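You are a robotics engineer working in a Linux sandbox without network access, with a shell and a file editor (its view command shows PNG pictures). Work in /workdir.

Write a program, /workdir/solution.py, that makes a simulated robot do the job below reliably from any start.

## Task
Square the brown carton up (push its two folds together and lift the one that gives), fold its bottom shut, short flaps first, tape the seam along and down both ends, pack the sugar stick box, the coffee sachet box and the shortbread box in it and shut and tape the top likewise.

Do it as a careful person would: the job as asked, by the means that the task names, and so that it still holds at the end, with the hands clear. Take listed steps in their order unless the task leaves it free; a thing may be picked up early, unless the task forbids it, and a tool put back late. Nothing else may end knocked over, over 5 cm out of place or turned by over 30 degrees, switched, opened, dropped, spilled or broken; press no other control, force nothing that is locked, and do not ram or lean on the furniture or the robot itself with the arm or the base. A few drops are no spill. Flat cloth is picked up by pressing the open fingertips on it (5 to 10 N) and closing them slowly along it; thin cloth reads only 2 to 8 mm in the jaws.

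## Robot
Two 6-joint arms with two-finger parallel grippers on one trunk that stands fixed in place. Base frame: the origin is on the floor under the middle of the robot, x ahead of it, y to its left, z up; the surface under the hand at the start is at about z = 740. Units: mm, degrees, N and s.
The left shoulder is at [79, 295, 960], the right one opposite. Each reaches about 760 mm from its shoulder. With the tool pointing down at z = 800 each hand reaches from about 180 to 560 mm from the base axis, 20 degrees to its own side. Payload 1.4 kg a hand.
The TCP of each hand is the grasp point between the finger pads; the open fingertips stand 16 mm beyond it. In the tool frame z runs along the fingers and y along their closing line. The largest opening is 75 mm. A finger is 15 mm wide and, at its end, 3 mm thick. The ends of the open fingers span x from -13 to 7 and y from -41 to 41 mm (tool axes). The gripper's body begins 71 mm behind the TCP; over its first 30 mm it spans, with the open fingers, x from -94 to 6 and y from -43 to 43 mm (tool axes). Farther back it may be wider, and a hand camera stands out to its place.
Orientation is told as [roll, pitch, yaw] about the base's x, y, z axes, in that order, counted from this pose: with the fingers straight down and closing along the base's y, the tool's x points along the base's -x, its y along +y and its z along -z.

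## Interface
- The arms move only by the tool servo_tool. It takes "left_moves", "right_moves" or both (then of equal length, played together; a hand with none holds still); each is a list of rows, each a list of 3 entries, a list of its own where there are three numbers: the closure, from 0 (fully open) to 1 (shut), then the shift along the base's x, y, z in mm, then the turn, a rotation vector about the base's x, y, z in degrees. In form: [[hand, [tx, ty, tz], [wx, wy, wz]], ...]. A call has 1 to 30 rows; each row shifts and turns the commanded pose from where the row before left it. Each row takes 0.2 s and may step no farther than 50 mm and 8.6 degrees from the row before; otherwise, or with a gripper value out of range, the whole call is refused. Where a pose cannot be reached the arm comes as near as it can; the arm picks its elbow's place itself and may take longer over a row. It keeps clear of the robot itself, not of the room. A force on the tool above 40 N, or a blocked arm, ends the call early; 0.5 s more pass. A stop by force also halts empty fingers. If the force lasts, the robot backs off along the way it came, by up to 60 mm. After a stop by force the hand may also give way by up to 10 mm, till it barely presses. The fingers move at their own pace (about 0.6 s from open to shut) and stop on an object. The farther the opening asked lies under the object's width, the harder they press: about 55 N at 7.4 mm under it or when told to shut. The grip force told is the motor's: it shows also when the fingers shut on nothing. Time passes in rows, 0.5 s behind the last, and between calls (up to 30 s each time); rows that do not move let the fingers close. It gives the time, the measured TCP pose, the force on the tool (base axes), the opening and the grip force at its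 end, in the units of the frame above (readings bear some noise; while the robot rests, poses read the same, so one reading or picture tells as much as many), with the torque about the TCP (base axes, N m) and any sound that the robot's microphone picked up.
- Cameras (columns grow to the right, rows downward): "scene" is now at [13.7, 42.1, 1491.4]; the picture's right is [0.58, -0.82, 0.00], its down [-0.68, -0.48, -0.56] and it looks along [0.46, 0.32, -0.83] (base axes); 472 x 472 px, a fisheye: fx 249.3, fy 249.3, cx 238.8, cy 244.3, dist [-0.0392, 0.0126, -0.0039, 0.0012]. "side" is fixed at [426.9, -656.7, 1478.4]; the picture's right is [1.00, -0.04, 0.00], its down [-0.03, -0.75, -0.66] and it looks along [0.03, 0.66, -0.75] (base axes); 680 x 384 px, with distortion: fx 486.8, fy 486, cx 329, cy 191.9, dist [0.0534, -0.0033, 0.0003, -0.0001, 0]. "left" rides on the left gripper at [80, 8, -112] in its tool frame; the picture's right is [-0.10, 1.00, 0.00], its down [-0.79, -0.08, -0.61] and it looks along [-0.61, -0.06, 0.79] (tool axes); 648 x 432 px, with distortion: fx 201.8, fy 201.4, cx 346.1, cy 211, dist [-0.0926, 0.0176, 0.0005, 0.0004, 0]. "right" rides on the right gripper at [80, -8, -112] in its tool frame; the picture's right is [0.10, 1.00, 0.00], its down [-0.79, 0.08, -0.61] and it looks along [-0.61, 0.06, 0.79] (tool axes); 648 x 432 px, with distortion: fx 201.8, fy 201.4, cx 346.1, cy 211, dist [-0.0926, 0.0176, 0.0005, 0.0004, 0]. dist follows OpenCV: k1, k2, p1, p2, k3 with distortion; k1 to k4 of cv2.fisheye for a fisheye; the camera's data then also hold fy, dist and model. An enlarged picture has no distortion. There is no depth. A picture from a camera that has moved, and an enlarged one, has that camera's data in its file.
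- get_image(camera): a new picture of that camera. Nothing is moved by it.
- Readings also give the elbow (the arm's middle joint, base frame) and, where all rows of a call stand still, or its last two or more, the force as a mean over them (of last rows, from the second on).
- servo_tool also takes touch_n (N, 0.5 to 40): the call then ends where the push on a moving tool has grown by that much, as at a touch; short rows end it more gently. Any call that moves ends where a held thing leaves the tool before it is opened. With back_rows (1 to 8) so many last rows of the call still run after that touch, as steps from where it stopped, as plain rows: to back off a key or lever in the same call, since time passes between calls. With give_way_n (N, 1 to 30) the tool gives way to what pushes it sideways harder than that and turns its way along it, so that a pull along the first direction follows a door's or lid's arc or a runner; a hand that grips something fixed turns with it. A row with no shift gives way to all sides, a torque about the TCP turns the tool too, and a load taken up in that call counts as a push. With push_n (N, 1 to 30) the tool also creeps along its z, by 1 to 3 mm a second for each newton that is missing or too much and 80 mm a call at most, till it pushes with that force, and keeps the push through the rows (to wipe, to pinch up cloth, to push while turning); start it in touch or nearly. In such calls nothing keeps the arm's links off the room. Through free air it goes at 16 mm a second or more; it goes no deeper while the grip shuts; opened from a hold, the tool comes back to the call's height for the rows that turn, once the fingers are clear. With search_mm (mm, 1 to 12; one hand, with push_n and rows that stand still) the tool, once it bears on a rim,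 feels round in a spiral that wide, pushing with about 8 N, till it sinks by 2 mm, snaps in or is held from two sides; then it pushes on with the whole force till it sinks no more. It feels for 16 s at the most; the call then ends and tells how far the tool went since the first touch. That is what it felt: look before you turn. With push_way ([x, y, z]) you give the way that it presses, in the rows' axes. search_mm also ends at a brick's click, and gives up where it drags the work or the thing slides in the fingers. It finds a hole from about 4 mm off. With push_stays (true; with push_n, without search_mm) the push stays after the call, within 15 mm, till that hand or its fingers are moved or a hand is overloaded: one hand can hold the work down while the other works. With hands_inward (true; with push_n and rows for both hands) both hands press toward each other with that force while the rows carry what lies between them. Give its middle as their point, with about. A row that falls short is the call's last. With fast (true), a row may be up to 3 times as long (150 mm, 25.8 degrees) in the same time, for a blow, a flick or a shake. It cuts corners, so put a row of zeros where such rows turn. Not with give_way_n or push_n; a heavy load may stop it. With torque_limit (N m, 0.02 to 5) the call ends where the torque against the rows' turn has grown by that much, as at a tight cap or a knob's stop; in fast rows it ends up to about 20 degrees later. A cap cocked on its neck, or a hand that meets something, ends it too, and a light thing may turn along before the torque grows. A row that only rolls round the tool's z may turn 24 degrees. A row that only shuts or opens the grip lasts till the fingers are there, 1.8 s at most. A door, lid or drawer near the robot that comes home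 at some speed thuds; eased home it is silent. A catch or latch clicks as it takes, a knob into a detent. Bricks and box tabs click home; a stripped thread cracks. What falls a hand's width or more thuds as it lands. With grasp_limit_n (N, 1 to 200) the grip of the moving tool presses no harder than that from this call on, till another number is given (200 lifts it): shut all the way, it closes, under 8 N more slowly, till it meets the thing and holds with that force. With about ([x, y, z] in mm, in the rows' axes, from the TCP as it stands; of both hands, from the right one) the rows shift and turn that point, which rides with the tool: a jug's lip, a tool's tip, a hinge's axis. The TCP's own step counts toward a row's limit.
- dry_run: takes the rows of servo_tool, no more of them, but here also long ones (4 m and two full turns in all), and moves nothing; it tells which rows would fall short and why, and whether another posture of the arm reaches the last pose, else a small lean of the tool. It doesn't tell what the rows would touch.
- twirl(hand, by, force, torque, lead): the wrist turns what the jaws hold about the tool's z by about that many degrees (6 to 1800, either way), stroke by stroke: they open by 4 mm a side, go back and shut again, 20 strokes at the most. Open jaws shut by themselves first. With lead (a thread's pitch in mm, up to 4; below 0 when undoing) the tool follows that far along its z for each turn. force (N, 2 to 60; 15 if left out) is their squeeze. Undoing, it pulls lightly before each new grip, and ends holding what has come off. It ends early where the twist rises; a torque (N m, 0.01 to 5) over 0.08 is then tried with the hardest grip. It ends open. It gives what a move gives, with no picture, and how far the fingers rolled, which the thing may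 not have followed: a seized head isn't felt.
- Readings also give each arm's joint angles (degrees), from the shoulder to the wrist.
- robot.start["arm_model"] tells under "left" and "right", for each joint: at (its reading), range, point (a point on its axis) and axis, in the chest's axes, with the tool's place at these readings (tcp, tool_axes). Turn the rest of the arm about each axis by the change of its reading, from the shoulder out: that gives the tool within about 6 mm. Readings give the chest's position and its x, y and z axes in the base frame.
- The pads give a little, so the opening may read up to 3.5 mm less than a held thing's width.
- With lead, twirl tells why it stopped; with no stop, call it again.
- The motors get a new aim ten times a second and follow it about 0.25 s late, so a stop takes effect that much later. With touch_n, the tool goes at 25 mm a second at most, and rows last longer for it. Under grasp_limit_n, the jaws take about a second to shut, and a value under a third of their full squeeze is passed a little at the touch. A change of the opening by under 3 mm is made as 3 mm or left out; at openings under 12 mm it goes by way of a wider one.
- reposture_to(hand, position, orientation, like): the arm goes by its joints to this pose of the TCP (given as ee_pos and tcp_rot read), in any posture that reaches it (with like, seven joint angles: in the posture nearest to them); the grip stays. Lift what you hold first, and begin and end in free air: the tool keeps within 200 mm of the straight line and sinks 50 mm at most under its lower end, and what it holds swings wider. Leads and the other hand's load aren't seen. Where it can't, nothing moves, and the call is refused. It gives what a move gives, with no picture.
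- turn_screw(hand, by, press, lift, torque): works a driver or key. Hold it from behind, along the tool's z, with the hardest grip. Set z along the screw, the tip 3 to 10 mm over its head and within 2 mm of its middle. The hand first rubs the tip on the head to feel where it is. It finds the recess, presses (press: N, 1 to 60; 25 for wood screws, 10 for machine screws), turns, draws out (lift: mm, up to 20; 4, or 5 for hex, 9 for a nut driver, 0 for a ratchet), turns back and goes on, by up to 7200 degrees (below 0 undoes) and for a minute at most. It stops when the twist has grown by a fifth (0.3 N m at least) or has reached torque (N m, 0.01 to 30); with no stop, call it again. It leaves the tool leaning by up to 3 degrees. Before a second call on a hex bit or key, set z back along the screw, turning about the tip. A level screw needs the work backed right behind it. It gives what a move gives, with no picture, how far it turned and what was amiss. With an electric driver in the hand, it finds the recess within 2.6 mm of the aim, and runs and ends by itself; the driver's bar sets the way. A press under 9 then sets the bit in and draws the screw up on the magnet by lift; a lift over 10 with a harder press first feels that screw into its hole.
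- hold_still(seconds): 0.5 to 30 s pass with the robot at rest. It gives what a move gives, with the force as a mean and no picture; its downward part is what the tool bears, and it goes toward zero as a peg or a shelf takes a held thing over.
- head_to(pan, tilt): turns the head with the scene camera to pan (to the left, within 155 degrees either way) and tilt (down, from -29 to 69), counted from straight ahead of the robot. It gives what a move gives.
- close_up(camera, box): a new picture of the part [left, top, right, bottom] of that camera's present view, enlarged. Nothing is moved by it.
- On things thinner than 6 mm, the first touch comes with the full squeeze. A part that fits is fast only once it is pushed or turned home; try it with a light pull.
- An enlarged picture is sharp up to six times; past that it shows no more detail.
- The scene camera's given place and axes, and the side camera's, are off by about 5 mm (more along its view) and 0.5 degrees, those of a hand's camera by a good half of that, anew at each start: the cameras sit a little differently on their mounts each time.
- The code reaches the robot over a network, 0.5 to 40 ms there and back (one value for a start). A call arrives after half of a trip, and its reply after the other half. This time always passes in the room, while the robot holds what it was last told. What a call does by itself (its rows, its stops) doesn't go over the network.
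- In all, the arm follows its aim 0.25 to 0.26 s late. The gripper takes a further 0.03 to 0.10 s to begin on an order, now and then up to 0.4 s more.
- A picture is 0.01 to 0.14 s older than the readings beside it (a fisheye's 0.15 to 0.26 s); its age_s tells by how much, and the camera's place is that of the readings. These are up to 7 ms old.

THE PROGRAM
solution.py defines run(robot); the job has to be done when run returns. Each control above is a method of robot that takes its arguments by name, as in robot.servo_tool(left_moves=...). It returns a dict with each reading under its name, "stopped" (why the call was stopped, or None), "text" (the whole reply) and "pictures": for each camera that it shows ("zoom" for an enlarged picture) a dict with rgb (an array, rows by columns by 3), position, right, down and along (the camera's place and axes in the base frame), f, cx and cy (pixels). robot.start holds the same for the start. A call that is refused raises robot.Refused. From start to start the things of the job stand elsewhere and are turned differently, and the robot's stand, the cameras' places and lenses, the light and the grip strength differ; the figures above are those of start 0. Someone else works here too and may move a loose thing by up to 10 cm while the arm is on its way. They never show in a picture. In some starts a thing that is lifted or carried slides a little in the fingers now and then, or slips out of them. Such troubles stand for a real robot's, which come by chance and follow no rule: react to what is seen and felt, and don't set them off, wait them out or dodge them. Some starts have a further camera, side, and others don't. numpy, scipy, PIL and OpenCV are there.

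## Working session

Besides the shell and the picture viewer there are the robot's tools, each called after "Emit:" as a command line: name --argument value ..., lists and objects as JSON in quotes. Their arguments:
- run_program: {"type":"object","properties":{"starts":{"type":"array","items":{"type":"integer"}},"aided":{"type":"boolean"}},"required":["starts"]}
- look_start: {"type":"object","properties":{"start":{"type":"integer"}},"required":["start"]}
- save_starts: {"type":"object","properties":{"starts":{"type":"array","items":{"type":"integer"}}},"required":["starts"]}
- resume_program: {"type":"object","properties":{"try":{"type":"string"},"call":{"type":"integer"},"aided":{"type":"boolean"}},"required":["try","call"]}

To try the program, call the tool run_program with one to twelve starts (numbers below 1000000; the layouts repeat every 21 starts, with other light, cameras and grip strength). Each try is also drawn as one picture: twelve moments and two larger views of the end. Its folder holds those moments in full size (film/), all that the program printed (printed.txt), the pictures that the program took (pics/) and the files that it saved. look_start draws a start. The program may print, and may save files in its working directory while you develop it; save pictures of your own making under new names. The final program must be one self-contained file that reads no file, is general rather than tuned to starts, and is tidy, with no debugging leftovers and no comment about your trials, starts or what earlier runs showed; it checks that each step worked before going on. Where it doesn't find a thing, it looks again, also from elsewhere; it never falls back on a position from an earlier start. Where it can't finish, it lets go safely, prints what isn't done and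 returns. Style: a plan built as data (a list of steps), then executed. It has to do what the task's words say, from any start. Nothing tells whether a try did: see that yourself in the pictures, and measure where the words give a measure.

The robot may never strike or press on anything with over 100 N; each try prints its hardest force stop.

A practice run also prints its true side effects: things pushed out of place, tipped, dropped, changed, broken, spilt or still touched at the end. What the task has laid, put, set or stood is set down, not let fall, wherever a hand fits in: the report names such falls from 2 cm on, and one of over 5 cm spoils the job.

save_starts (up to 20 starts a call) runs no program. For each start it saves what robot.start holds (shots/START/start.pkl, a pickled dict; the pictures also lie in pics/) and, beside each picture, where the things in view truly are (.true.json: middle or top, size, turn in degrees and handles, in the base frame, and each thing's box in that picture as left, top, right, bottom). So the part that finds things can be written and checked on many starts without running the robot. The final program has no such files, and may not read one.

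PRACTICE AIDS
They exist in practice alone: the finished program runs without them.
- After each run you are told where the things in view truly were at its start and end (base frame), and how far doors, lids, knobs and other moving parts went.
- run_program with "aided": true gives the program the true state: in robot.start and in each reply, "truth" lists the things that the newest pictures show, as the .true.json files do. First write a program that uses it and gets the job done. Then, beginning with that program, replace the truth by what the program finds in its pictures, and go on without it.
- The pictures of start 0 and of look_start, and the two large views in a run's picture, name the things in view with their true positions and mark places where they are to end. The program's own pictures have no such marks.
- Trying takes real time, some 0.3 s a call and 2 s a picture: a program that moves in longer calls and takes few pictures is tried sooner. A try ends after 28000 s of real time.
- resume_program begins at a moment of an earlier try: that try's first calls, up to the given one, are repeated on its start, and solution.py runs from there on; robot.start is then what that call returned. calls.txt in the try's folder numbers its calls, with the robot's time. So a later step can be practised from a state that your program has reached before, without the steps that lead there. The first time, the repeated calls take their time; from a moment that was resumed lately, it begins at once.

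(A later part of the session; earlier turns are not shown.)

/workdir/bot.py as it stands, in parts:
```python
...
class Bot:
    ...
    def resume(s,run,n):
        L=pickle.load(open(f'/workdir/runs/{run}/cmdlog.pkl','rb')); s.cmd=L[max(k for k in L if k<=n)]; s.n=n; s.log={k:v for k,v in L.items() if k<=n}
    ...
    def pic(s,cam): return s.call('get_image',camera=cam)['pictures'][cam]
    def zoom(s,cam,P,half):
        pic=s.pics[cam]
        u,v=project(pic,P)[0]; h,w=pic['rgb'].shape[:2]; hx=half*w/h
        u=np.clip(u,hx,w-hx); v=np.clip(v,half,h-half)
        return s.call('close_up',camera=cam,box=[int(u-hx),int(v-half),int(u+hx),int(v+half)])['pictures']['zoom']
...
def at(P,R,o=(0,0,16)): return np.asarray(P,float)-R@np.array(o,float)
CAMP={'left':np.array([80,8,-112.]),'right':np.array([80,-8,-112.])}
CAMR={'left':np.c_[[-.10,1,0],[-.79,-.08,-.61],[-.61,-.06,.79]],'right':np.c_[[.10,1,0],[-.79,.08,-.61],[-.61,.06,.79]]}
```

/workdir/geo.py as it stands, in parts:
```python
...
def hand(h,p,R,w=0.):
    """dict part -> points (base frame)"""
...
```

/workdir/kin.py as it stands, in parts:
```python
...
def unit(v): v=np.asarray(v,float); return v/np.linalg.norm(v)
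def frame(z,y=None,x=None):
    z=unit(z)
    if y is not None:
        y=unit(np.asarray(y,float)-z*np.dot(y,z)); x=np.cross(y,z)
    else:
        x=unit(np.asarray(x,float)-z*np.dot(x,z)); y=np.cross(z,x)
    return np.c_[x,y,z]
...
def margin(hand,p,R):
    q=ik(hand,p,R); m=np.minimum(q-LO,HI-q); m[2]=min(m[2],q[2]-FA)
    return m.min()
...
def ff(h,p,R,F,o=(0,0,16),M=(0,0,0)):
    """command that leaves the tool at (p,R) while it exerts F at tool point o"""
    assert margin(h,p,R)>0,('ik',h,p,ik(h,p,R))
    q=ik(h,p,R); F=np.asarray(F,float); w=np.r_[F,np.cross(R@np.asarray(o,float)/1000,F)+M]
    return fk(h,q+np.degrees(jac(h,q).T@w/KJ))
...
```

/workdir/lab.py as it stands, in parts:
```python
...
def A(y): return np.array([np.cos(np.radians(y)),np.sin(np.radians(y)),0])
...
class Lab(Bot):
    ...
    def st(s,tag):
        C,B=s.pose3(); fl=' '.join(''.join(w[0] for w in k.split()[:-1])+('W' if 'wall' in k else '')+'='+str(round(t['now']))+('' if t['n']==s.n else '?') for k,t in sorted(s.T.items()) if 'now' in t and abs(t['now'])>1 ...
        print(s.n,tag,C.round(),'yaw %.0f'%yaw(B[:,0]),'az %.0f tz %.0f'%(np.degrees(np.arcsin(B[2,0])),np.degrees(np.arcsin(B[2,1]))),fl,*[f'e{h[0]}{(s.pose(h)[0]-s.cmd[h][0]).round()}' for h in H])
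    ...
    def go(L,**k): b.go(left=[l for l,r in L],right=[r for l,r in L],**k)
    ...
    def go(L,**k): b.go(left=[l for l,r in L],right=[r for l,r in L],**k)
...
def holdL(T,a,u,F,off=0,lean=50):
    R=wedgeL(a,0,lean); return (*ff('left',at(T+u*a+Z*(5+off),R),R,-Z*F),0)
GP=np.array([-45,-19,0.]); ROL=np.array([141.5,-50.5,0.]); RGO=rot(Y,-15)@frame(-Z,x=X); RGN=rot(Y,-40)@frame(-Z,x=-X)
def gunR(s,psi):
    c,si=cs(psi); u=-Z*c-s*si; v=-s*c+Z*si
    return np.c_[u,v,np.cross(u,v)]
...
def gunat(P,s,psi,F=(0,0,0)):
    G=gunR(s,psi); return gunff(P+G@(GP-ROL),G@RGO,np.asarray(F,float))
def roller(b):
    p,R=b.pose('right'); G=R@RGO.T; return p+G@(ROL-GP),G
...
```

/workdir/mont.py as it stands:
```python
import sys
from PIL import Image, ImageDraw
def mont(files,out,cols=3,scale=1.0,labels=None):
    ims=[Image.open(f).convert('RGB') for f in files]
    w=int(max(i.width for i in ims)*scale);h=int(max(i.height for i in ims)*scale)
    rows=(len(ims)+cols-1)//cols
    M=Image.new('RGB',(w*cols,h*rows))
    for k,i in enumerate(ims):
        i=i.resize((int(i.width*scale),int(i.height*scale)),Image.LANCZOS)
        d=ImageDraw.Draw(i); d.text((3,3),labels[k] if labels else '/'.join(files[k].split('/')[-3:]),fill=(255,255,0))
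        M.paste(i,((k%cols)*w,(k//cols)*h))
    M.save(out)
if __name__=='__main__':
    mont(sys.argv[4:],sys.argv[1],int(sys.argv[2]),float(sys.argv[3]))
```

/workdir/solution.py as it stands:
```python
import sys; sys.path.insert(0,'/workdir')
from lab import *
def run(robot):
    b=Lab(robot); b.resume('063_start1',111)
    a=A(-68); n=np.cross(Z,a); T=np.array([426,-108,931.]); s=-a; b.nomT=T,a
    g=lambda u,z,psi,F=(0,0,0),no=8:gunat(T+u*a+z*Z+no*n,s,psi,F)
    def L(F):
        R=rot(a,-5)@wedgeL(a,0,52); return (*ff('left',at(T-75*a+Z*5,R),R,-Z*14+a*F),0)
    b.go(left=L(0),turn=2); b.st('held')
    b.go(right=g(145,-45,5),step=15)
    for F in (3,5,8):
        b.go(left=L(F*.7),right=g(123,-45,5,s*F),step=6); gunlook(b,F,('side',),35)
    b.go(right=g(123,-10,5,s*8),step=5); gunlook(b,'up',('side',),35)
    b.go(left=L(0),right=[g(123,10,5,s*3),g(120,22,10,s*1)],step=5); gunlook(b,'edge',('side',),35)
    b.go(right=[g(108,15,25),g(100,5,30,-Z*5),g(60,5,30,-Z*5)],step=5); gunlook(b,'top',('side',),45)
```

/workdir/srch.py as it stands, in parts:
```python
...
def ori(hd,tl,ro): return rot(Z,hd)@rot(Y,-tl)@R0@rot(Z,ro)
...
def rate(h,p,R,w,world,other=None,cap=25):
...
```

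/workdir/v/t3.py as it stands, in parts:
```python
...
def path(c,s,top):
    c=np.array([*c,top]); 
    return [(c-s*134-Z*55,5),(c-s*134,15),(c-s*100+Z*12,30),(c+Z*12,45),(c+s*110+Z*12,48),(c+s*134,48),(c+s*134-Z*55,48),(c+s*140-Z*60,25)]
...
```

View /workdir/v/a.png

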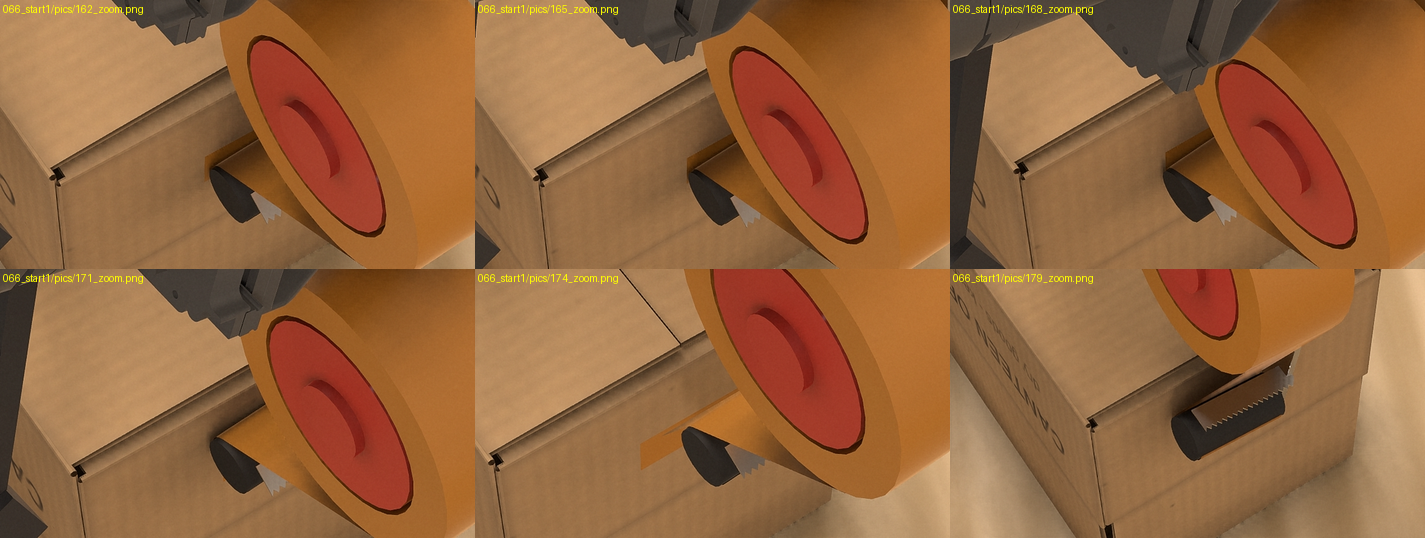

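```bash
cd /workdir
cat geo.py srch.py kin.py dry.py | head -220
```

```text
from kin import *
import cv2
def _seg(a,b,n): return np.linspace(a,b,n)
def hand(h,p,R,w=0.):
    """dict part -> points (base frame)"""
    s=SGN[h]; P={}
    for nm,sg in (('f+',1),('f-',-1)):
        pts=[]
        for z in np.linspace(16,-65,15):
            k=(16-z)/81; x0,x1=-8-86*k,7-k; th=3+22*k
            for x in np.linspace(x0,x1,7): pts.append([x,sg*w/2,z])
            for x,tt in ((x0,3+6*k),(x1,3+6*k),(x0*.7+x1*.3,th),(x0*.3+x1*.7,th)): pts.append([x,sg*(w/2+tt),z])
        pts=np.array(pts); P[nm+'tip']=pts[pts[:,2]>9]; P[nm]=pts[pts[:,2]<=9]
    P['rail']=np.array([[x,y,z] for x in np.linspace(-94,6,6) for y in np.linspace(-43,43,5) for z in (-71,-101)])
    an=np.linspace(0,2*np.pi,12,endpoint=False)
    P['body']=np.array([[-44+30*np.cos(a),30*np.sin(a),z] for a in an for z in (-115,-135,-155)])
    P['cam']=np.r_[[[88+x,-8*s+y,-122+z] for x in (-13,13) for y in (-13,13) for z in (-13,13)],_seg([-14,0,-138],[75,-8*s,-125],6)]
    P={k:p+v@R.T for k,v in P.items()}
    if margin(h,p,R)>-15:
        sh,el,w5,W=fk(h,ik(h,p,R),True)[2]
        S=np.array([[x,y,z] for x in (-1,0,1) for y in (-1,0,1) for z in (-1,0,1) if x or y or z]); S=S/np.linalg.norm(S,axis=1)[:,None]
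        P['wrist']=np.r_[W+42*S,w5+42*S,(W+w5)/2+42*S]; P['fore']=np.concatenate([w5+(el-w5)*k+35*S for k in (.2,.4,.6,.8,1)])
    return P
def box(c,R,size): return (np.asarray(c,float),np.asarray(R,float),np.asarray(size,float)/2)
def carton(c,B,al=90,fl={}):
    """c: centre of front wall's outer face; B columns a,t,n (n from front wall into tube); fl: lb,rb,fb,bb,lt,.. degrees"""
    a,t,n=B.T; x=np.radians(al); d=a*np.cos(x)+n*np.sin(x); e=n*np.cos(x)-a*np.sin(x); o=c+n*3.5; out={}
    W={'f':(o,a,-n,240,51),'b':(o+170*d,a,n,240,51),'l':(o-120*a+85*d,d,e,170,47),'r':(o+120*a+85*d,d,-e,170,47)}
    for k,(m,u,nn,L,hh) in W.items():
        out[k+'W']=box(m+nn*1.75,np.c_[u,t,nn],(L,101 if hh>50 else 94,3.5))
        for q,sg in (('b',-1),('t',1)):
            f=np.radians(fl.get(k+q,0)); v=sg*t*np.cos(f)-nn*np.sin(f); w=nn*np.cos(f)+sg*t*np.sin(f)
            out[k+q]=box(m+sg*t*hh+v*43+w*1.75,np.c_[u,v,w],(L-6,86,3.5))
    return out
def sdist(P,bx):
    c,R,h=bx; d=abs((P-c)@R)-h
    return (np.linalg.norm(np.maximum(d,0),axis=1)+np.minimum(d.max(1),0)).min()
TABLE={'table':box([600,0,700],np.eye(3),(760,1600,80))}
def near(H,world,lim=8):
    out=[(round(sdist(P,bx)),k,n) for k,P in H.items() for n,bx in world.items()]
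    return ' '.join(f'{k}/{n}:{d}' for d,k,n in sorted(out) if d<lim)
def handgap(A,Bb):
    from scipy.spatial import cKDTree
    return cKDTree(np.concatenate(list(A.values()))).query(np.concatenate(list(Bb.values())))[0].min()
def check(tag,world,lim=8,**hs):
    Hs={h:hand(h,*v) for h,v in hs.items()}
    print(tag,*[f'| {h[0]} m{margin(h,*hs[h][:2]):.0f} b{body(h,*hs[h][:2]):.0f} '+near(H,{**TABLE,**world},lim) for h,H in Hs.items()],f'| gap {handgap(*Hs.values()):.0f}' if len(Hs)>1 else '')
    return Hs
def draw(frames,path='v/a.png',sc=.55):
    ims=[]
    for world,Hs in frames:
        col=[]
        for (u,v,o) in ((-Y,X,(-500,150)),(-Y,Z,(-500,700)),(X,Z,(50,700))):
            im=np.full((int(560*sc),int(1000*sc),3),255,np.uint8); f=lambda P:np.c_[(P@u-o[0])*sc,im.shape[0]-(P@v-o[1])*sc].astype(np.int32)
            for n,(c,R,h) in world.items():
                C=np.array([c+R@(h*[x,y,z]) for x in (-1,1) for y in (-1,1) for z in (-1,1)]); cv2.polylines(im,[cv2.convexHull(f(C))],True,(30,90,160),1)
            for h,H in Hs.items():
                for k,P in H.items():
                    if k!='fore': cv2.polylines(im,[cv2.convexHull(f(P))],True,(200,0,0) if h=='left' else (0,130,0),1)
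            if v is Z: cv2.line(im,(0,int(im.shape[0]-40*sc)),(im.shape[1],int(im.shape[0]-40*sc)),(0,0,0))
            col.append(im)
        ims.append(np.hstack(col))
    cv2.imwrite(path,np.vstack(ims))
from geo import *
from bot import at,rv
def ori(hd,tl,ro): return rot(Z,hd)@rot(Y,-tl)@R0@rot(Z,ro)
_H={}
def cloud(h,w):
    if (h,w) not in _H:
        P=hand(h,np.array([5000.,0,0]),np.eye(3),w); P={k:v-[5000,0,0] for k,v in P.items()}
        tip=np.r_[P['f+tip'],P['f-tip']]; rest=np.concatenate([v for k,v in P.items() if 'tip' not in k])
        _H[h,w]=tip,rest,np.clip((16-rest[:,2])/90,.15,1)
    return _H[h,w]
def sd(P,world):
    out=np.full(len(P),1e3)
    for c,R,h in world.values():
        d=abs((P-c)@R)-h; out=np.minimum(out,np.linalg.norm(np.maximum(d,0),axis=1)+np.minimum(d.max(1),0))
    return out
def armpts(h,p,R):
    sh,el,w5,W=fk(h,ik(h,p,R),True)[2]
    return np.array([p+R@[-44,0,-115],p+R@[0,0,-30],p+R@[88,0,-122],W,w5,*[w5+(el-w5)*k for k in (.25,.5,.75,1)],(sh+el)/2]),np.array([55,30,22,45,45,40,40,40,45,45])
def rate(h,p,R,w,world,other=None,cap=25):
    m=margin(h,p,R)
    if m<0: return m-30
    m=min(m,body(h,p,R))
    if m<0: return m-20
    tip,rest,k=cloud(h,w); world={**TABLE,**world}
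    m=min(m,(sd(p+rest@R.T,world)/k).min()); A,r=armpts(h,p,R); m=min(m,(sd(A[3:],world)-r[3:]).min())
    if other is not None:
        B,r2=armpts('left' if h=='right' else 'right',*other); m=min(m,(np.linalg.norm(A[:,None]-B,axis=2)-r[:,None]-r2).min())
    return min(m,cap)
def touch(h,Q,n,R,w=0):
    """tip centre over Q, backed off along -n till the tip only touches"""
    tip=cloud(h,w)[0]; p=at(Q,R,(0,0,13)); return p-n*((p+tip[tip[:,2]>9]@R.T-Q)@n).max()
def best(h,items,hds,tls,ros,w=0,other=None,pen=.12):
    """items: list of (Q,n,world) -> smooth orientation path"""
    G=[(a,b,c) for a in hds for b in tls for c in ros]; Rs=np.array([ori(*g) for g in G])
    D=np.degrees(np.arccos(np.clip((np.einsum('aij,bij->ab',Rs,Rs)-1)/2,-1,1)))
    S=np.array([[rate(h,touch(h,Q,n,R,w),R,w,W,other) for R in Rs] for Q,n,W in items]); C=np.exp(-np.clip(S,-40,40)/6)*30
    acc=C[0]; bk=[]
    for c in C[1:]:
        M=acc[:,None]+(D*pen)**2; bk.append(M.argmin(0)); acc=M.min(0)+c
    i=[acc.argmin()]
    for b in bk[::-1]: i.append(b[i[-1]])
    i=i[::-1]; return [(G[j],round(S[k,j])) for k,j in enumerate(i)]
import numpy as np
from scipy.spatial.transform import Rotation as Rot
R0=np.diag([-1.,1,-1]); T0=np.array([[0,0,1.],[0,1,0],[-1,0,0]])
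X,Y,Z=np.eye(3)
SGN={'left':-1,'right':1}
LO=np.array([-148,-88,2,-88,2,-118.]); HI=np.array([173,118,175,88,178,118.])
def rot(axis,deg):
    a=np.asarray(axis,float); x,y,z=a/np.linalg.norm(a); t=np.radians(deg); c,s=np.cos(t),np.sin(t); C=1-c
    return np.array([[c+x*x*C,x*y*C-z*s,x*z*C+y*s],[y*x*C+z*s,c+y*y*C,y*z*C-x*s],[z*x*C-y*s,z*y*C+x*s,c+z*z*C]])
def rpy2R(e): return Rot.from_euler('xyz',e,degrees=True).as_matrix()@R0
def R2rpy(R): return Rot.from_matrix(R@R0).as_euler('xyz',degrees=True)
def unit(v): v=np.asarray(v,float); return v/np.linalg.norm(v)
def frame(z,y=None,x=None):
    z=unit(z)
    if y is not None:
        y=unit(np.asarray(y,float)-z*np.dot(y,z)); x=np.cross(y,z)
    else:
        x=unit(np.asarray(x,float)-z*np.dot(x,z)); y=np.cross(z,x)
    return np.c_[x,y,z]
def fk(hand,q,full=False):
    s=SGN[hand]; R=rot(Z,s*q[0]); b=np.array([60,-300.*s,960]); sh=b+R@[20,0,0]
    R=R@rot(Y,q[1]); el=sh+R@[0,0,264]
    R=R@rot(Y,q[2]-90); w5=el+R@[245,0,60]
    R=R@rot(Y,q[3]); W=w5+R@[74,0,0]
    R=R@rot(Z,-s*(q[4]-90))@rot(X,s*q[5])@T0
    p=W+R@[44,0,166.3]
    return (p,R,np.array([sh,el,w5,W])) if full else (p,R)
FL=np.hypot(245,60); FA=np.degrees(np.arctan2(60,245))
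def ik(hand,p,R):
    s=SGN[hand]; W=np.asarray(p,float)-R@[44,0,166.3]-[60,-300.*s,960]
    a=np.degrees(np.arctan2(W[1],W[0])); M=rot(Z,-a)@R@T0.T
    b=np.degrees(np.arcsin(np.clip(M[1,0],-1,1))); pit=np.degrees(np.arctan2(-M[2,0],M[0,0]))
    if pit<-120: pit+=360
    c=np.degrees(np.arctan2(-M[1,2],M[1,1]))
    r=np.hypot(W[0],W[1])-20-74*np.cos(np.radians(pit)); h=W[2]+74*np.sin(np.radians(pit))
    D=np.hypot(r,h); cs=(D*D-264**2-FL**2)/(2*264*FL)
    if cs>1: return np.array([s*a,90,FA-(D-264-FL),0,90-s*b,s*c])-[0,0,FA,0,0,0]
    e=np.degrees(np.arccos(max(cs,-1)))
    q2=np.degrees(np.arctan2(r,h)-np.arctan2(FL*np.sin(np.radians(e)),264+FL*cs)); q4=e+FA
    return np.array([s*a,q2,q4,pit+90-q2-q4,90-s*b,s*c])
def margin(hand,p,R):
    q=ik(hand,p,R); m=np.minimum(q-LO,HI-q); m[2]=min(m[2],q[2]-FA)
    return m.min()
def q6(r,hand): 
    q=r[hand+'_joint angles']; return np.array(q[:2]+q[3:])
KJ=np.array([80,80,80,15,12,10.])
def jac(h,q):
    p,R=fk(h,q); J=np.zeros((6,6))
    for i in range(6):
        d=np.zeros(6); d[i]=1e-3; p2,R2=fk(h,q+d)
        J[:3,i]=(p2-p)/1000/np.radians(1e-3); J[3:,i]=Rot.from_matrix(R2@R.T).as_rotvec()/np.radians(1e-3)
    return J
def ff(h,p,R,F,o=(0,0,16),M=(0,0,0)):
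    """command that leaves the tool at (p,R) while it exerts F at tool point o"""
    assert margin(h,p,R)>0,('ik',h,p,ik(h,p,R))
    q=ik(h,p,R); F=np.asarray(F,float); w=np.r_[F,np.cross(R@np.asarray(o,float)/1000,F)+M]
    return fk(h,q+np.degrees(jac(h,q).T@w/KJ))
def body(h,p,R):
    """clearance (mm) of hand and wrist to the shelf and the shoulder base"""
    sh,el,w5,W=fk(h,ik(h,p,R),True)[2]; s=SGN[h]
    P=np.array([p+R@[88,-8*s,-122],p+R@[44,-4*s,-135],p+R@[-44,0,-100],p+R@[-70,40,-85],p+R@[-70,-40,-85],p+R@[0,0,10],W,w5,w5+(el-w5)*.3]); r=np.array([25,15,45,20,20,15,50,50,45])
    d1=np.hypot(np.maximum(P[:,0]-155,0),np.maximum(abs(P[:,2]-835)-22,0))
    d2=np.hypot(np.maximum(np.hypot(P[:,0]-60,P[:,1]+300*s)-62,0),np.maximum(P[:,2]-990,0))
    return (np.minimum(d1,d2)-r).min()
import sys,runpy; sys.path.insert(0,'/workdir')
import lab,bot; from lab import *
from geo import hand
from srch import sd
class Fake:
    def __init__(s):
        s.start={'pictures':{},'text':'','stopped':None,'time_s':0}
        for h in H: s.start.update({h+'_ee_pos':[0,0,0],h+'_tcp_rot':[0,0,0],h+'_grip_width':0,h+'_wrist_force':[0,0,0],h+'_moment':[0,0,0],h+'_joint angles':[0]*7})
    def __getattr__(s,n):
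        def f(**k):
            global T
            if n=='servo_tool':
                T+=.5+.2*max(len(k.get(h+'_moves',[])) for h in H); b=BOT[0]; cur={h:list(b.cmd[h]) for h in H}; worst=(99,); hit={}
                for i in range(max(len(k.get(h+'_moves',[])) for h in H)):
                    for h in H:
                        if h+'_moves' in k:
                            g,d,w=k[h+'_moves'][i]; cur[h]=[cur[h][0]+d,rvm(w)@cur[h][1],g]
                            if getattr(b,'world',None):
                                for nm,P in hand(h,*cur[h][:2],75*(1-g)).items():
                                    for wn,bx in b.world.items():
                                        v=sd(P,{0:bx}).min()
                                        if v<4 and 'tip' not in nm and not (nm[0]=='f' and nm!='fore' and v>-99 and wn in b.touchy): hit[h[0]+nm+'/'+wn]=min(hit.get(h[0]+nm+'/'+wn,99),round(v))
                    worst=min(worst,gapLR(cur['left'],cur['right']))
                if worst[0]<35: print('   gap',worst)
                if hit: print('   hit',hit)
            if n=='hold_still': T+=k['seconds']
            return dict(s.start,pictures={k.get('camera'):None,'zoom':None})
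        return f
T=0; BOT=[]
_i=Lab.__init__
def init(s,r): _i(s,r); BOT.append(s); s.touchy=('fb','bb','lb','rb')
Lab.__init__=init; Lab.st=lambda s,tag:print(s.n,tag,'t=%.0f'%T); Lab.keep=lambda s:None; Lab.zoom=lambda *a:None; Lab.dry=True
lab.frame2=lambda b:b.nom
bot.pickle.dump=lambda *a:None
runpy.run_path('solution.py')['run'](Fake())
```

```bash
cd /workdir && cat >> lab.py <<'E'
def guncloud():
    an=np.linspace(0,2*np.pi,20,endpoint=False); P=[]
    for w in (-29,0,29):
        P+=[[37+53*np.cos(a),9.5+53*np.sin(a),w] for a in an]+[[141.5+12*np.cos(a),-50.5+12*np.sin(a),w] for a in an[::3]]
        P+=[[u,-19+v,w*.4] for u in np.linspace(-153,-22,6) for v in (-15,15)]+[[u,v,w] for u,v in ((129,-25),(100,-50),(70,-50),(100,0),(115,-15))]
    return np.array(P)-GP
GUNC=guncloud()
def gunpts(p,R): return p+GUNC@(R@RGO.T).T
E
cat > v/t20.py <<'E'
import sys; sys.path.insert(0,'/workdir')
from lab import *
from geo import hand
from scipy.spatial import cKDTree
for zt,c,y in ((931,(426,-108),-68),(846,(426,-108),-68)):
    a=A(y); n=np.cross(Z,a); T=np.r_[c,zt]; s=-a
    G=[];HR=[]
    for u,z,psi in ((10,12,30),(-30,12,35),(-70,12,40),(-110,12,45),(-132,0,48),(-132,-40,48),(-132,-40,25),(-160,-20,25)):
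        Gm=gunR(s,psi); p=T+u*a+z*Z+Gm@(GP-ROL); R=Gm@RGO; G.append(gunpts(p,R)); print(u,z,psi,round(margin('right',p,R)),end=' | ')
        for pp,RR in ((p,R),gunat(T+u*a+z*Z,s,psi,-Z*5)[:2]): HR.append(np.concatenate(list(hand('right',pp,RR,22).values())))
    print()
    tg=cKDTree(np.concatenate(G)); th=cKDTree(np.concatenate(HR)); W={'c':(T-Z*50,np.c_[a,n,Z],np.array([120,85,50]))}
    res=[]
    for u in (-100,-60,-20,30):
      for w in (0,75):
        for hd in range(-170,-40,15):
          for tl in (20,30,40,50,60):
            for ro in range(-90,91,30):
                R=ori(hd,tl,ro)
                if w and abs(R[2,1])>.12: continue
                p=at(T+u*a+68*n+Z*3,R)
                if w and abs(R[:,1]@n)>.35: continue
                m=margin('left',p,R)
                if m<8: continue
                Hh=hand('left',p,R,w); P=np.concatenate(list(Hh.values())); cg=tg.query(P)[0].min()
                if cg<20: continue
                pc,Rc=ff('left',p,R,-Z*12); m=min(m,margin('left',pc,Rc)); Pc=np.concatenate(list(hand('left',pc,Rc,w).values()))
                ch=min(th.query(P)[0].min(),th.query(Pc)[0].min())
                res.append((round(min(m,cg,ch-30,rate('left',p,R,w,W))),u,w,hd,tl,ro,round(m),round(cg),round(ch),round(np.linalg.norm(pc-p))))
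    res.sort(reverse=True)
    for r in res[:14]: print(r)
    print('open',[r for r in res if r[2]][:5])
E
python3 v/t20.py
```

```text
10 12 30 53 | -30 12 35 43 | -70 12 40 35 | -110 12 45 28 | -132 0 48 25 | -132 -40 48 25 | -132 -40 25 39 | -160 -20 25 36 | 
open []
10 12 30 43 | -30 12 35 43 | -70 12 40 35 | -110 12 45 28 | -132 0 48 25 | -132 -40 48 25 | -132 -40 25 39 | -160 -20 25 36 | 
open []
```

```bash
cd /workdir && sed -i 's/if m<8: continue/if m<0: continue/; s/if cg<20: continue/if cg<3: continue/; s/range(-170,-40,15)/range(-170,0,10)/; s/for tl in (20,30,40,50,60)/for tl in (10,20,30,40,50,60,70)/; s/range(-90,91,30)/range(-180,180,30)/' v/t20.py && python3 v/t20.py
```

```text
10 12 30 53 | -30 12 35 43 | -70 12 40 35 | -110 12 45 28 | -132 0 48 25 | -132 -40 48 25 | -132 -40 25 39 | -160 -20 25 36 | 
(-8, -100, 0, -110, 60, -120, 3, 12, 22, 64)
(-16, -100, 0, -80, 70, -90, 30, 9, 14, 62)
(-16, -100, 0, -90, 70, -90, 23, 5, 14, 62)
(-17, -100, 0, -110, 50, -120, 2, 8, 13, 61)
(-18, -100, 0, -80, 60, -90, 38, 3, 12, 65)
(-18, -100, 0, -90, 50, -180, 2, 6, 12, 70)
(-19, -100, 0, -90, 70, -30, 24, 7, 11, 63)
(-19, -100, 0, -90, 70, -60, 24, 5, 11, 61)
(-19, -100, 0, -100, 70, 30, 20, 7, 11, 69)
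(-19, -100, 0, -100, 70, -120, 19, 8, 13, 66)
(-19, -100, 0, -110, 50, -150, 10, 3, 11, 63)
(-20, -60, 0, -110, 60, -150, 8, 6, 12, 71)
(-20, -100, 0, -80, 70, -60, 31, 5, 10, 63)
(-20, -100, 0, -90, 60, -60, 33, 3, 10, 62)
open []
10 12 30 43 | -30 12 35 43 | -70 12 40 35 | -110 12 45 28 | -132 0 48 25 | -132 -40 48 25 | -132 -40 25 39 | -160 -20 25 36 | 
(4, -100, 0, -90, 70, -90, 23, 9, 34, 60)
(3, -100, 0, -90, 70, -60, 24, 10, 33, 60)
(3, -100, 0, -100, 70, -60, 19, 11, 33, 62)
(2, -100, 0, -100, 70, 0, 19, 7, 32, 64)
(0, -100, 0, -90, 60, -60, 33, 7, 30, 62)
(0, -100, 0, -100, 70, -90, 19, 9, 30, 64)
(0, -100, 0, -100, 60, -60, 29, 6, 30, 61)
(0, -100, 0, -110, 50, 150, 2, 5, 37, 66)
(-2, -100, 0, -100, 60, 0, 30, 12, 28, 63)
(-3, -100, 0, -90, 70, -30, 24, 4, 30, 61)
(-3, -100, 0, -90, 60, -30, 34, 12, 27, 63)
(-3, -100, 0, -90, 40, -180, 3, 9, 27, 68)
(-3, -100, 0, -100, 70, 30, 20, 3, 31, 69)
(-3, -100, 0, -100, 70, -30, 19, 13, 34, 62)
open [(-27, -100, 75, -110, 10, -150, 15, 3, 3, 49), (-28, -100, 75, -10, 10, -30, 26, 4, 2, 48), (-28, -100, 75, -120, 10, -150, 8, 4, 2, 47)]
```

```bash
cd /workdir && cat > solution.py <<'E'
import sys; sys.path.insert(0,'/workdir')
from lab import *
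def run(robot):
    b=Lab(robot); b.resume('064_start1',123)
    a=A(-68); n=np.cross(Z,a); T=np.array([429,-106,931.]); s=-a; b.nomT=T,a
    g=lambda u,z,psi,F=(0,0,0),no=6:gunat(T+u*a+z*Z+no*n,s,psi,F)
    def look(tag):
        P,G=roller(b); b.pic('left'); b.zoom('left',P,40); b.st(f"{tag} roller(u,n,z)={np.array([(P-T)@a,(P-T)@n,(P-T)[2]])} psi={np.degrees(np.arctan2(G[:,0]@a,-G[2,0])):.0f}")
    p,R,_=holdL(T,a,-75,0,10,52); R2=frame(T-120*a-np.array([480,290,930.]),x=Z); R2=ori(-100,55,0)
    b.go(left=[(p,R,0),(p-a*120+Z*30,R,0),(np.array([470,230,900.]),R2,0)],step=25,turn=8); look('left away')
    b.go(right=g(-60,5,38,-Z*5),step=6); look('-60')
    b.go(right=g(-115,5,45,-Z*5),step=6); look('-115')
    b.go(right=[g(-135,3,48,-Z*2),g(-141,-10,48,a*.7),g(-141,-25,48,a*1.)],step=5); look('wall 25')
    b.go(right=[g(-141,-45,48,a*1.)],step=5); look('wall 45')
    b.go(right=[g(-141,-45,25,a*1.)],turn=3); look('tilt')
    b.go(right=[g(-170,-45,25)],step=5); look('away')
E
python3 dry.py | cut -c1-200 | grep -v roller
```

```text
   gap (25, 'rail', 'rail')
```

```bash
cd /workdir && sed -i 's/np.array(\[470,230,900.\]),R2,0/np.array([500,260,880.]),R2,0/; s/R2=ori(-100,55,0)/R2=ori(-90,45,0)/' solution.py && python3 dry.py | cut -c1-100
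```

```text
   gap (25, 'rail', 'rail')
125 left away roller(u,n,z)=[-355.7 -513.3 -979.3] psi=-54 t=5
127 -60 roller(u,n,z)=[-355.7 -513.3 -979.3] psi=-54 t=8
129 -115 roller(u,n,z)=[-355.7 -513.3 -979.3] psi=-54 t=12
131 wall 25 roller(u,n,z)=[-355.7 -513.3 -979.3] psi=-54 t=14
133 wall 45 roller(u,n,z)=[-355.7 -513.3 -979.3] psi=-54 t=16
135 tilt roller(u,n,z)=[-355.7 -513.3 -979.3] psi=-54 t=18
137 away roller(u,n,z)=[-355.7 -513.3 -979.3] psi=-54 t=20
```

```bash
cd /workdir && sed -i 's/b.go(left=\[(p,R,0),(p-a\*120+Z\*30,R,0)/b.go(left=[(p-a*45,R,0),(p-a*130+Z*20,R,0)/' solution.py && python3 dry.py | cut -c1-100 | grep -v roller
```

```text
(no output)
```

Emit:
resume_program --try "064_start1" --call 123 --aided true

```text
start 1: the program ran to its end; ended at 398 s after 21 calls; force stops 0; side effects: order gun is still touched; picture: runs/067_start1/film.png
truly, at the start (base frame, mm): brown carton middle [471.0, -60.0, 742.0], turned -88.0 degrees; sugar stick box middle [330.0, 179.0, 758.0], turned 31.0 degrees; brown carton inside top [427.0, -62.0, 828.0], turned -88.0 degrees; coffee sachet box middle [462.0, 197.0, 760.0], turned -97.0 degrees; shortbread box middle [582.0, 190.0, 757.0], turned 12.0 degrees; brown carton left bottom flap middle [380.0, -29.0, 749.0], turned to 0.0 degrees (shut 90.0, open 0.0); brown carton front bottom flap middle [377.0, -64.0, 742.0], turned to 0.0 degrees (shut 90.0, open 0.0); brown carton back bottom flap middle [384.0, -234.0, 752.0], turned to 0.0 degrees (shut 90.0, open 0.0); brown carton left wall middle [470.0, -25.0, 749.0], turned to 2.0 degrees (shut 90.0, open 0.0); brown carton right bottom flap middle [390.0, -269.0, 745.0], turned to -0.0 degrees (shut 90.0, open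 0.0); brown carton back wall middle [478.0, -230.0, 752.0], turned to 178.0 degrees (shut 90.0, open 0.0); brown carton left top flap middle [559.0, -21.0, 749.0], turned to 0.0 degrees (shut 90.0, open 0.0); brown carton right wall middle [480.0, -265.0, 745.0], turned to 2.0 degrees (shut 90.0, open 0.0); brown carton front top flap middle [565.0, -56.0, 742.0], turned to 0.0 degrees (shut 90.0, open 0.0); brown carton back top flap middle [572.0, -226.0, 752.0], turned to 0.0 degrees (shut 90.0, open 0.0); brown carton right top flap middle [570.0, -261.0, 745.0], turned to -0.0 degrees (shut 90.0, open 0.0)
truly, at the end (base frame, mm): brown carton middle [353.0, -153.0, 876.0], turned -67.0 degrees; sugar stick box middle [330.0, 179.0, 758.0], turned 31.0 degrees; brown carton inside top [433.0, -120.0, 921.0], turned -67.0 degrees; coffee sachet box middle [462.0, 198.0, 760.0], turned -96.0 degrees; shortbread box middle [582.0, 190.0, 757.0], turned 12.0 degrees; red tape gun middle [374.0, 68.0, 1028.0], turned -62.0 degrees; brown carton left bottom flap middle [403.0, -49.0, 921.0], turned to 92.6 degrees (shut 90.0, open 0.0); brown carton left wall middle [388.0, -9.0, 876.0], turned to 88.7 degrees (shut 90.0, open 0.0); brown carton back bottom flap middle [475.0, -106.0, 927.0], turned to 90.2 degrees (shut 90.0, open 0.0); brown carton front bottom flap middle [393.0, -136.0, 927.0], turned to 90.2 degrees (shut 90.0, open 0.0); brown carton left top flap middle [388.0, -9.0, 787.0], turned to -0.0 degrees (shut 90.0, open 0.0); brown carton back wall middle [515.0, -90.0, 876.0], turned to 91.3 degrees (shut 90.0, open 0.0); brown carton back top flap middle [514.0, -90.0, 783.0], turned to 1.3 degrees (shut 90.0, open 0.0); brown carton front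 top flap middle [354.0, -153.0, 783.0], turned to 1.4 degrees (shut 90.0, open 0.0); brown carton right wall middle [481.0, -234.0, 876.0], turned to 88.7 degrees (shut 90.0, open 0.0); brown carton right top flap middle [481.0, -234.0, 787.0], turned to 0.0 degrees (shut 90.0, open 0.0)
truly, parts that move: brown carton left bottom flap turns from 90 (shut) to 0 (open) degrees: 0 at the start, 0 to 92.7 on the way, 92.6 at the end; brown carton front bottom flap turns from 90 (shut) to 0 (open) degrees: 0 at the start, 0 to 90.4 on the way, 90.2 at the end; brown carton back bottom flap turns from 90 (shut) to 0 (open) degrees: 0 at the start, 0 to 90.3 on the way, 90.2 at the end; brown carton left wall turns from 90 (shut) to 0 (open) degrees: 2 at the start, 2 to 88.7 on the way, 88.7 at the end; brown carton right bottom flap turns from 90 (shut) to 0 (open) degrees: -0 at the start, -0 to 91 on the way, 90 at the end; brown carton back wall turns from 90 (shut) to 0 (open) degrees: 178 at the start, 91.3 to 178 on the way, 91.3 at the end; brown carton left top flap turns from 90 (shut) to 0 (open) degrees: 0 at the start, 0 to 0 on the way, -0 at the end; brown carton right wall turns from 90 (shut) to 0 (open) degrees: 2 at the start, 2 to 88.7 on the way, 88.7 at the end
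126 left away roller(u,n,z)=[20.6 -0.1  5. ] psi=32 [ 429. -106.  876.] yaw -68 az 0 tz -90 bb=90 bt=2 fb=90 ft=3 lb=93 lW=89 rb=91 el[-0.  0.  2.] er[ 4. -6. 15.]
129 -60 roller(u,n,z)=[-51.1   3.    5.5] psi=39 [ 429. -106.  876.] yaw -68 az 0 tz -90 bb=90 bt=2 fb=90 ft=3 lb=93 lW=89 rb=91 el[0. 0. 3.] er[ 1. -7.  2.]
132 -115 roller(u,n,z)=[-105.     3.9    5.3] psi=46 [ 429. -106.  876.] yaw -68 az 0 tz -90 bb=90 bt=2 fb=90 ft=3 lb=93 lW=89 rb=90 el[0. 0. 3.] er[ 2. -9.  0.]
135 wall 25 roller(u,n,z)=[-132.5    5.7  -22. ] psi=50 [ 432. -114.  876.] yaw -68 az 0 tz -90 bb=90 fb=90 lb=93 lW=89 rb=90 el[0. 0. 3.] er[ -2.   6. -19.]
138 wall 45 roller(u,n,z)=[-132.6    6.   -41.4] psi=50 [ 432. -114.  876.] yaw -68 az 0 tz -90 bb=90 fb=90 lb=93 lW=89 rb=90 el[0. 0. 3.] er[ -2.   5. -18.]
141 tilt roller(u,n,z)=[-133.1    4.5  -49.5] psi=27 [ 434. -122.  876.] yaw -68 az 0 tz -90 bb=90 fb=90 lb=93 lW=89 rb=90 el[1. 0. 3.] er[ -4.   6. -26.]
144 away roller(u,n,z)=[-165.7    5.   -48.5] psi=26 [ 434. -122.  876.] yaw -68 az 0 tz -90 bb=90 fb=90 lb=93 lW=89 rb=90 el[1. 0. 3.] er[ -2.  -1. -26.]
```

```bash
cd /workdir && python3 mont.py v/a.png 3 0.7 $(ls $(ls -d runs/* | tail -1)/pics/*zoom.png | tail -7)
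```

```text
(no output)
```

View /workdir/v/a.png

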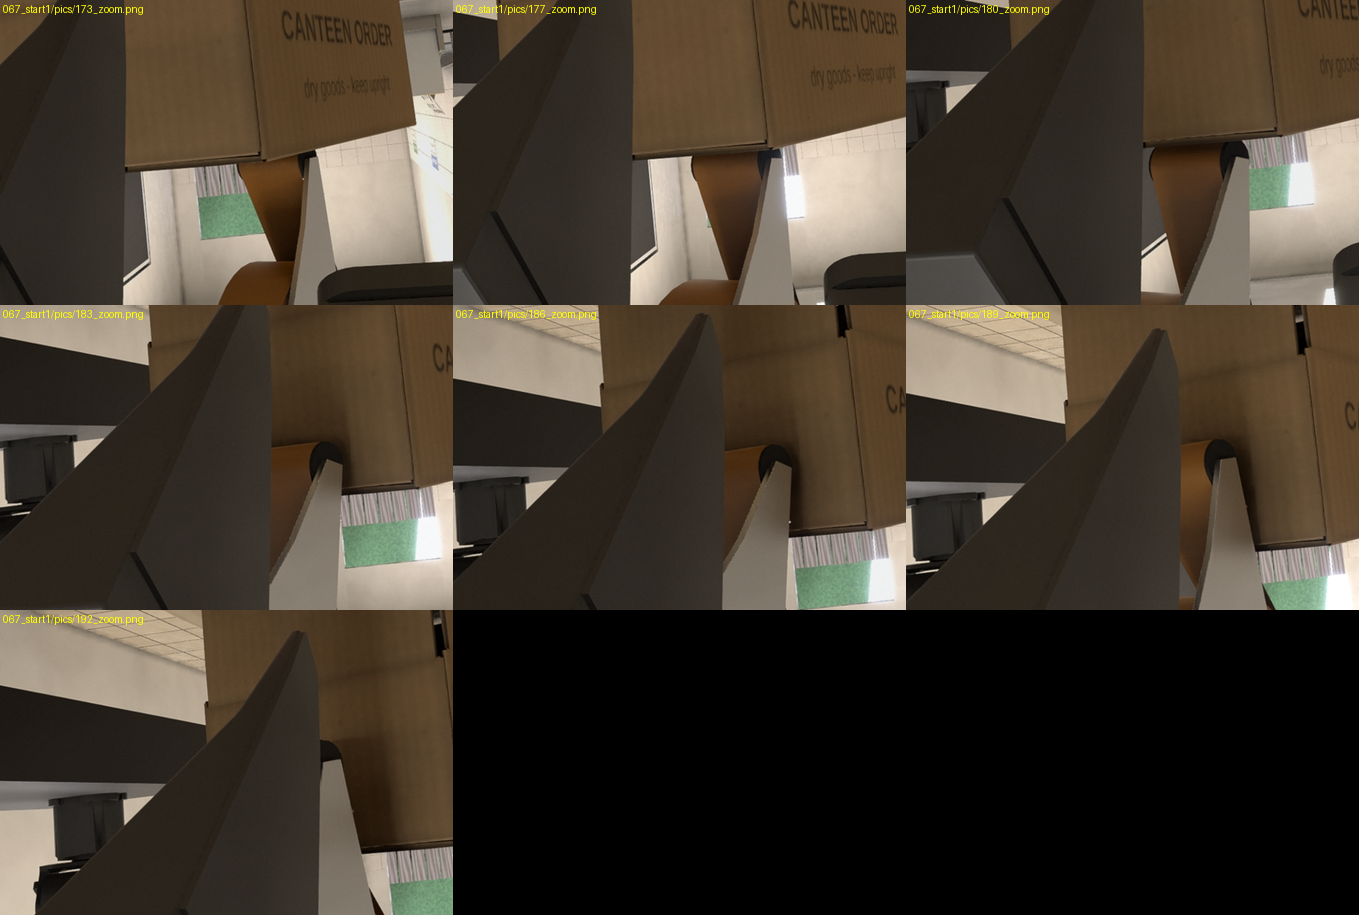

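```bash
cd /workdir && cat > solution.py <<'E'
import sys; sys.path.insert(0,'/workdir')
from lab import *
def run(robot):
    b=Lab(robot); b.resume('067_start1',144)
    a=A(-68); n=np.cross(Z,a); T=np.array([434,-122,931.]); s=-a; b.nomT=T,a
    b.pic('side'); b.zoom('side',T-90*a,55)
    E=T-120*a-20*Z
    def cam(P,E,roll):
        z=unit(E-P); Rc=frame(z,y=rot(z,roll)@-Z); U,_,V=np.linalg.svd(CAMR['left']); R=Rc@(U@V).T; return P-R@CAMP['left'],R
    p,R=np.array([520,230,900.]),ori(-95,35,0)
    p,R=np.array([560,200,860.]),ori(-100,20,0)
    b.go(left=(p,R,1)); b.pic('left'); b.zoom('left',E,45)
    b.go(right=gunat(T-200*a-30*Z+6*n,s,25),step=5); b.st('far'); b.pic('left'); b.zoom('left',E,45); b.pic('side'); b.zoom('side',T-90*a,55)
    b.go(right=gunat(T-200*a-30*Z+6*n,s,0),turn=3); b.st('tilt0'); b.pic('left'); b.zoom('left',E,45); b.pic('side'); b.zoom('side',T-90*a,55)
E
python3 dry.py | cut -c1-100 | grep -v roller
```

```text
148 far t=3
151 tilt0 t=5
```

Emit:
resume_program --try "067_start1" --call 144 --aided true

```text
start 1: the program ran to its end; ended at 404 s after 15 calls; force stops 0; side effects: order gun is still touched; picture: runs/068_start1/film.png
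truly, at the start (base frame, mm): brown carton middle [471.0, -60.0, 742.0], turned -88.0 degrees; sugar stick box middle [330.0, 179.0, 758.0], turned 31.0 degrees; brown carton inside top [427.0, -62.0, 828.0], turned -88.0 degrees; coffee sachet box middle [462.0, 197.0, 760.0], turned -97.0 degrees; shortbread box middle [582.0, 190.0, 757.0], turned 12.0 degrees; brown carton left bottom flap middle [380.0, -29.0, 749.0], turned to 0.0 degrees (shut 90.0, open 0.0); brown carton front bottom flap middle [377.0, -64.0, 742.0], turned to 0.0 degrees (shut 90.0, open 0.0); brown carton back bottom flap middle [384.0, -234.0, 752.0], turned to 0.0 degrees (shut 90.0, open 0.0); brown carton left wall middle [470.0, -25.0, 749.0], turned to 2.0 degrees (shut 90.0, open 0.0); brown carton right bottom flap middle [390.0, -269.0, 745.0], turned to -0.0 degrees (shut 90.0, open 0.0); brown carton back wall middle [478.0, -230.0, 752.0], turned to 178.0 degrees (shut 90.0, open 0.0); brown carton left top flap middle [559.0, -21.0, 749.0], turned to 0.0 degrees (shut 90.0, open 0.0); brown carton right wall middle [480.0, -265.0, 745.0], turned to 2.0 degrees (shut 90.0, open 0.0); brown carton front top flap middle [565.0, -56.0, 742.0], turned to 0.0 degrees (shut 90.0, open 0.0); brown carton back top flap middle [572.0, -226.0, 752.0], turned to 0.0 degrees (shut 90.0, open 0.0); brown carton right top flap middle [570.0, -261.0, 745.0], turned to -0.0 degrees (shut 90.0, open 0.0)
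truly, at the end (base frame, mm): brown carton middle [353.0, -153.0, 876.0], turned -67.0 degrees; sugar stick box middle [330.0, 179.0, 758.0], turned 31.0 degrees; brown carton inside top [433.0, -120.0, 921.0], turned -67.0 degrees; coffee sachet box middle [462.0, 198.0, 760.0], turned -96.0 degrees; shortbread box middle [582.0, 190.0, 757.0], turned 12.0 degrees; red tape gun middle [386.0, 21.0, 1031.0], turned -54.0 degrees; brown carton left bottom flap middle [403.0, -49.0, 921.0], turned to 92.6 degrees (shut 90.0, open 0.0); brown carton left wall middle [388.0, -9.0, 876.0], turned to 88.7 degrees (shut 90.0, open 0.0); brown carton front bottom flap middle [393.0, -136.0, 927.0], turned to 90.2 degrees (shut 90.0, open 0.0); brown carton back bottom flap middle [475.0, -106.0, 927.0], turned to 90.2 degrees (shut 90.0, open 0.0); brown carton back wall middle [515.0, -90.0, 876.0], turned to 91.3 degrees (shut 90.0, open 0.0); brown carton left top flap middle [388.0, -9.0, 787.0], turned to -0.0 degrees (shut 90.0, open 0.0); brown carton right bottom flap middle [465.0, -194.0, 923.0], turned to 90.0 degrees (shut 90.0, open 0.0); brown carton back top flap middle [514.0, -90.0, 783.0], turned to 1.3 degrees (shut 90.0, open 0.0); brown carton front top flap middle [354.0, -153.0, 783.0], turned to 1.4 degrees (shut 90.0, open 0.0); brown carton right wall middle [481.0, -234.0, 876.0], turned to 88.7 degrees (shut 90.0, open 0.0)
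truly, parts that move: brown carton left bottom flap turns from 90 (shut) to 0 (open) degrees: 0 at the start, 0 to 92.7 on the way, 92.6 at the end; brown carton front bottom flap turns from 90 (shut) to 0 (open) degrees: 0 at the start, 0 to 90.4 on the way, 90.2 at the end; brown carton back bottom flap turns from 90 (shut) to 0 (open) degrees: 0 at the start, 0 to 90.3 on the way, 90.2 at the end; brown carton left wall turns from 90 (shut) to 0 (open) degrees: 2 at the start, 2 to 88.7 on the way, 88.7 at the end; brown carton right bottom flap turns from 90 (shut) to 0 (open) degrees: -0 at the start, -0 to 91 on the way, 90 at the end; brown carton back wall turns from 90 (shut) to 0 (open) degrees: 178 at the start, 91.3 to 178 on the way, 91.3 at the end; brown carton left top flap turns from 90 (shut) to 0 (open) degrees: 0 at the start, 0 to 0 on the way, -0 at the end; brown carton right wall turns from 90 (shut) to 0 (open) degrees: 2 at the start, 2 to 88.7 on the way, 88.7 at the end
150 far [ 434. -122.  876.] yaw -68 az 0 tz -90 bb=90 fb=90 lb=93 lW=89 rb=90 el[ 2. -0.  2.] er[ -3.   1. -26.]
155 tilt0 [ 434. -122.  876.] yaw -68 az 0 tz -90 bb=90 fb=90 lb=93 lW=89 rb=90 el[ 2. -0.  2.] er[ -4.  -2. -37.]
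```

```bash
cd /workdir && python3 mont.py v/a.png 3 0.7 $(ls $(ls -d runs/* | tail -1)/pics/*zoom.png | tail -6)
```

```text
(no output)
```

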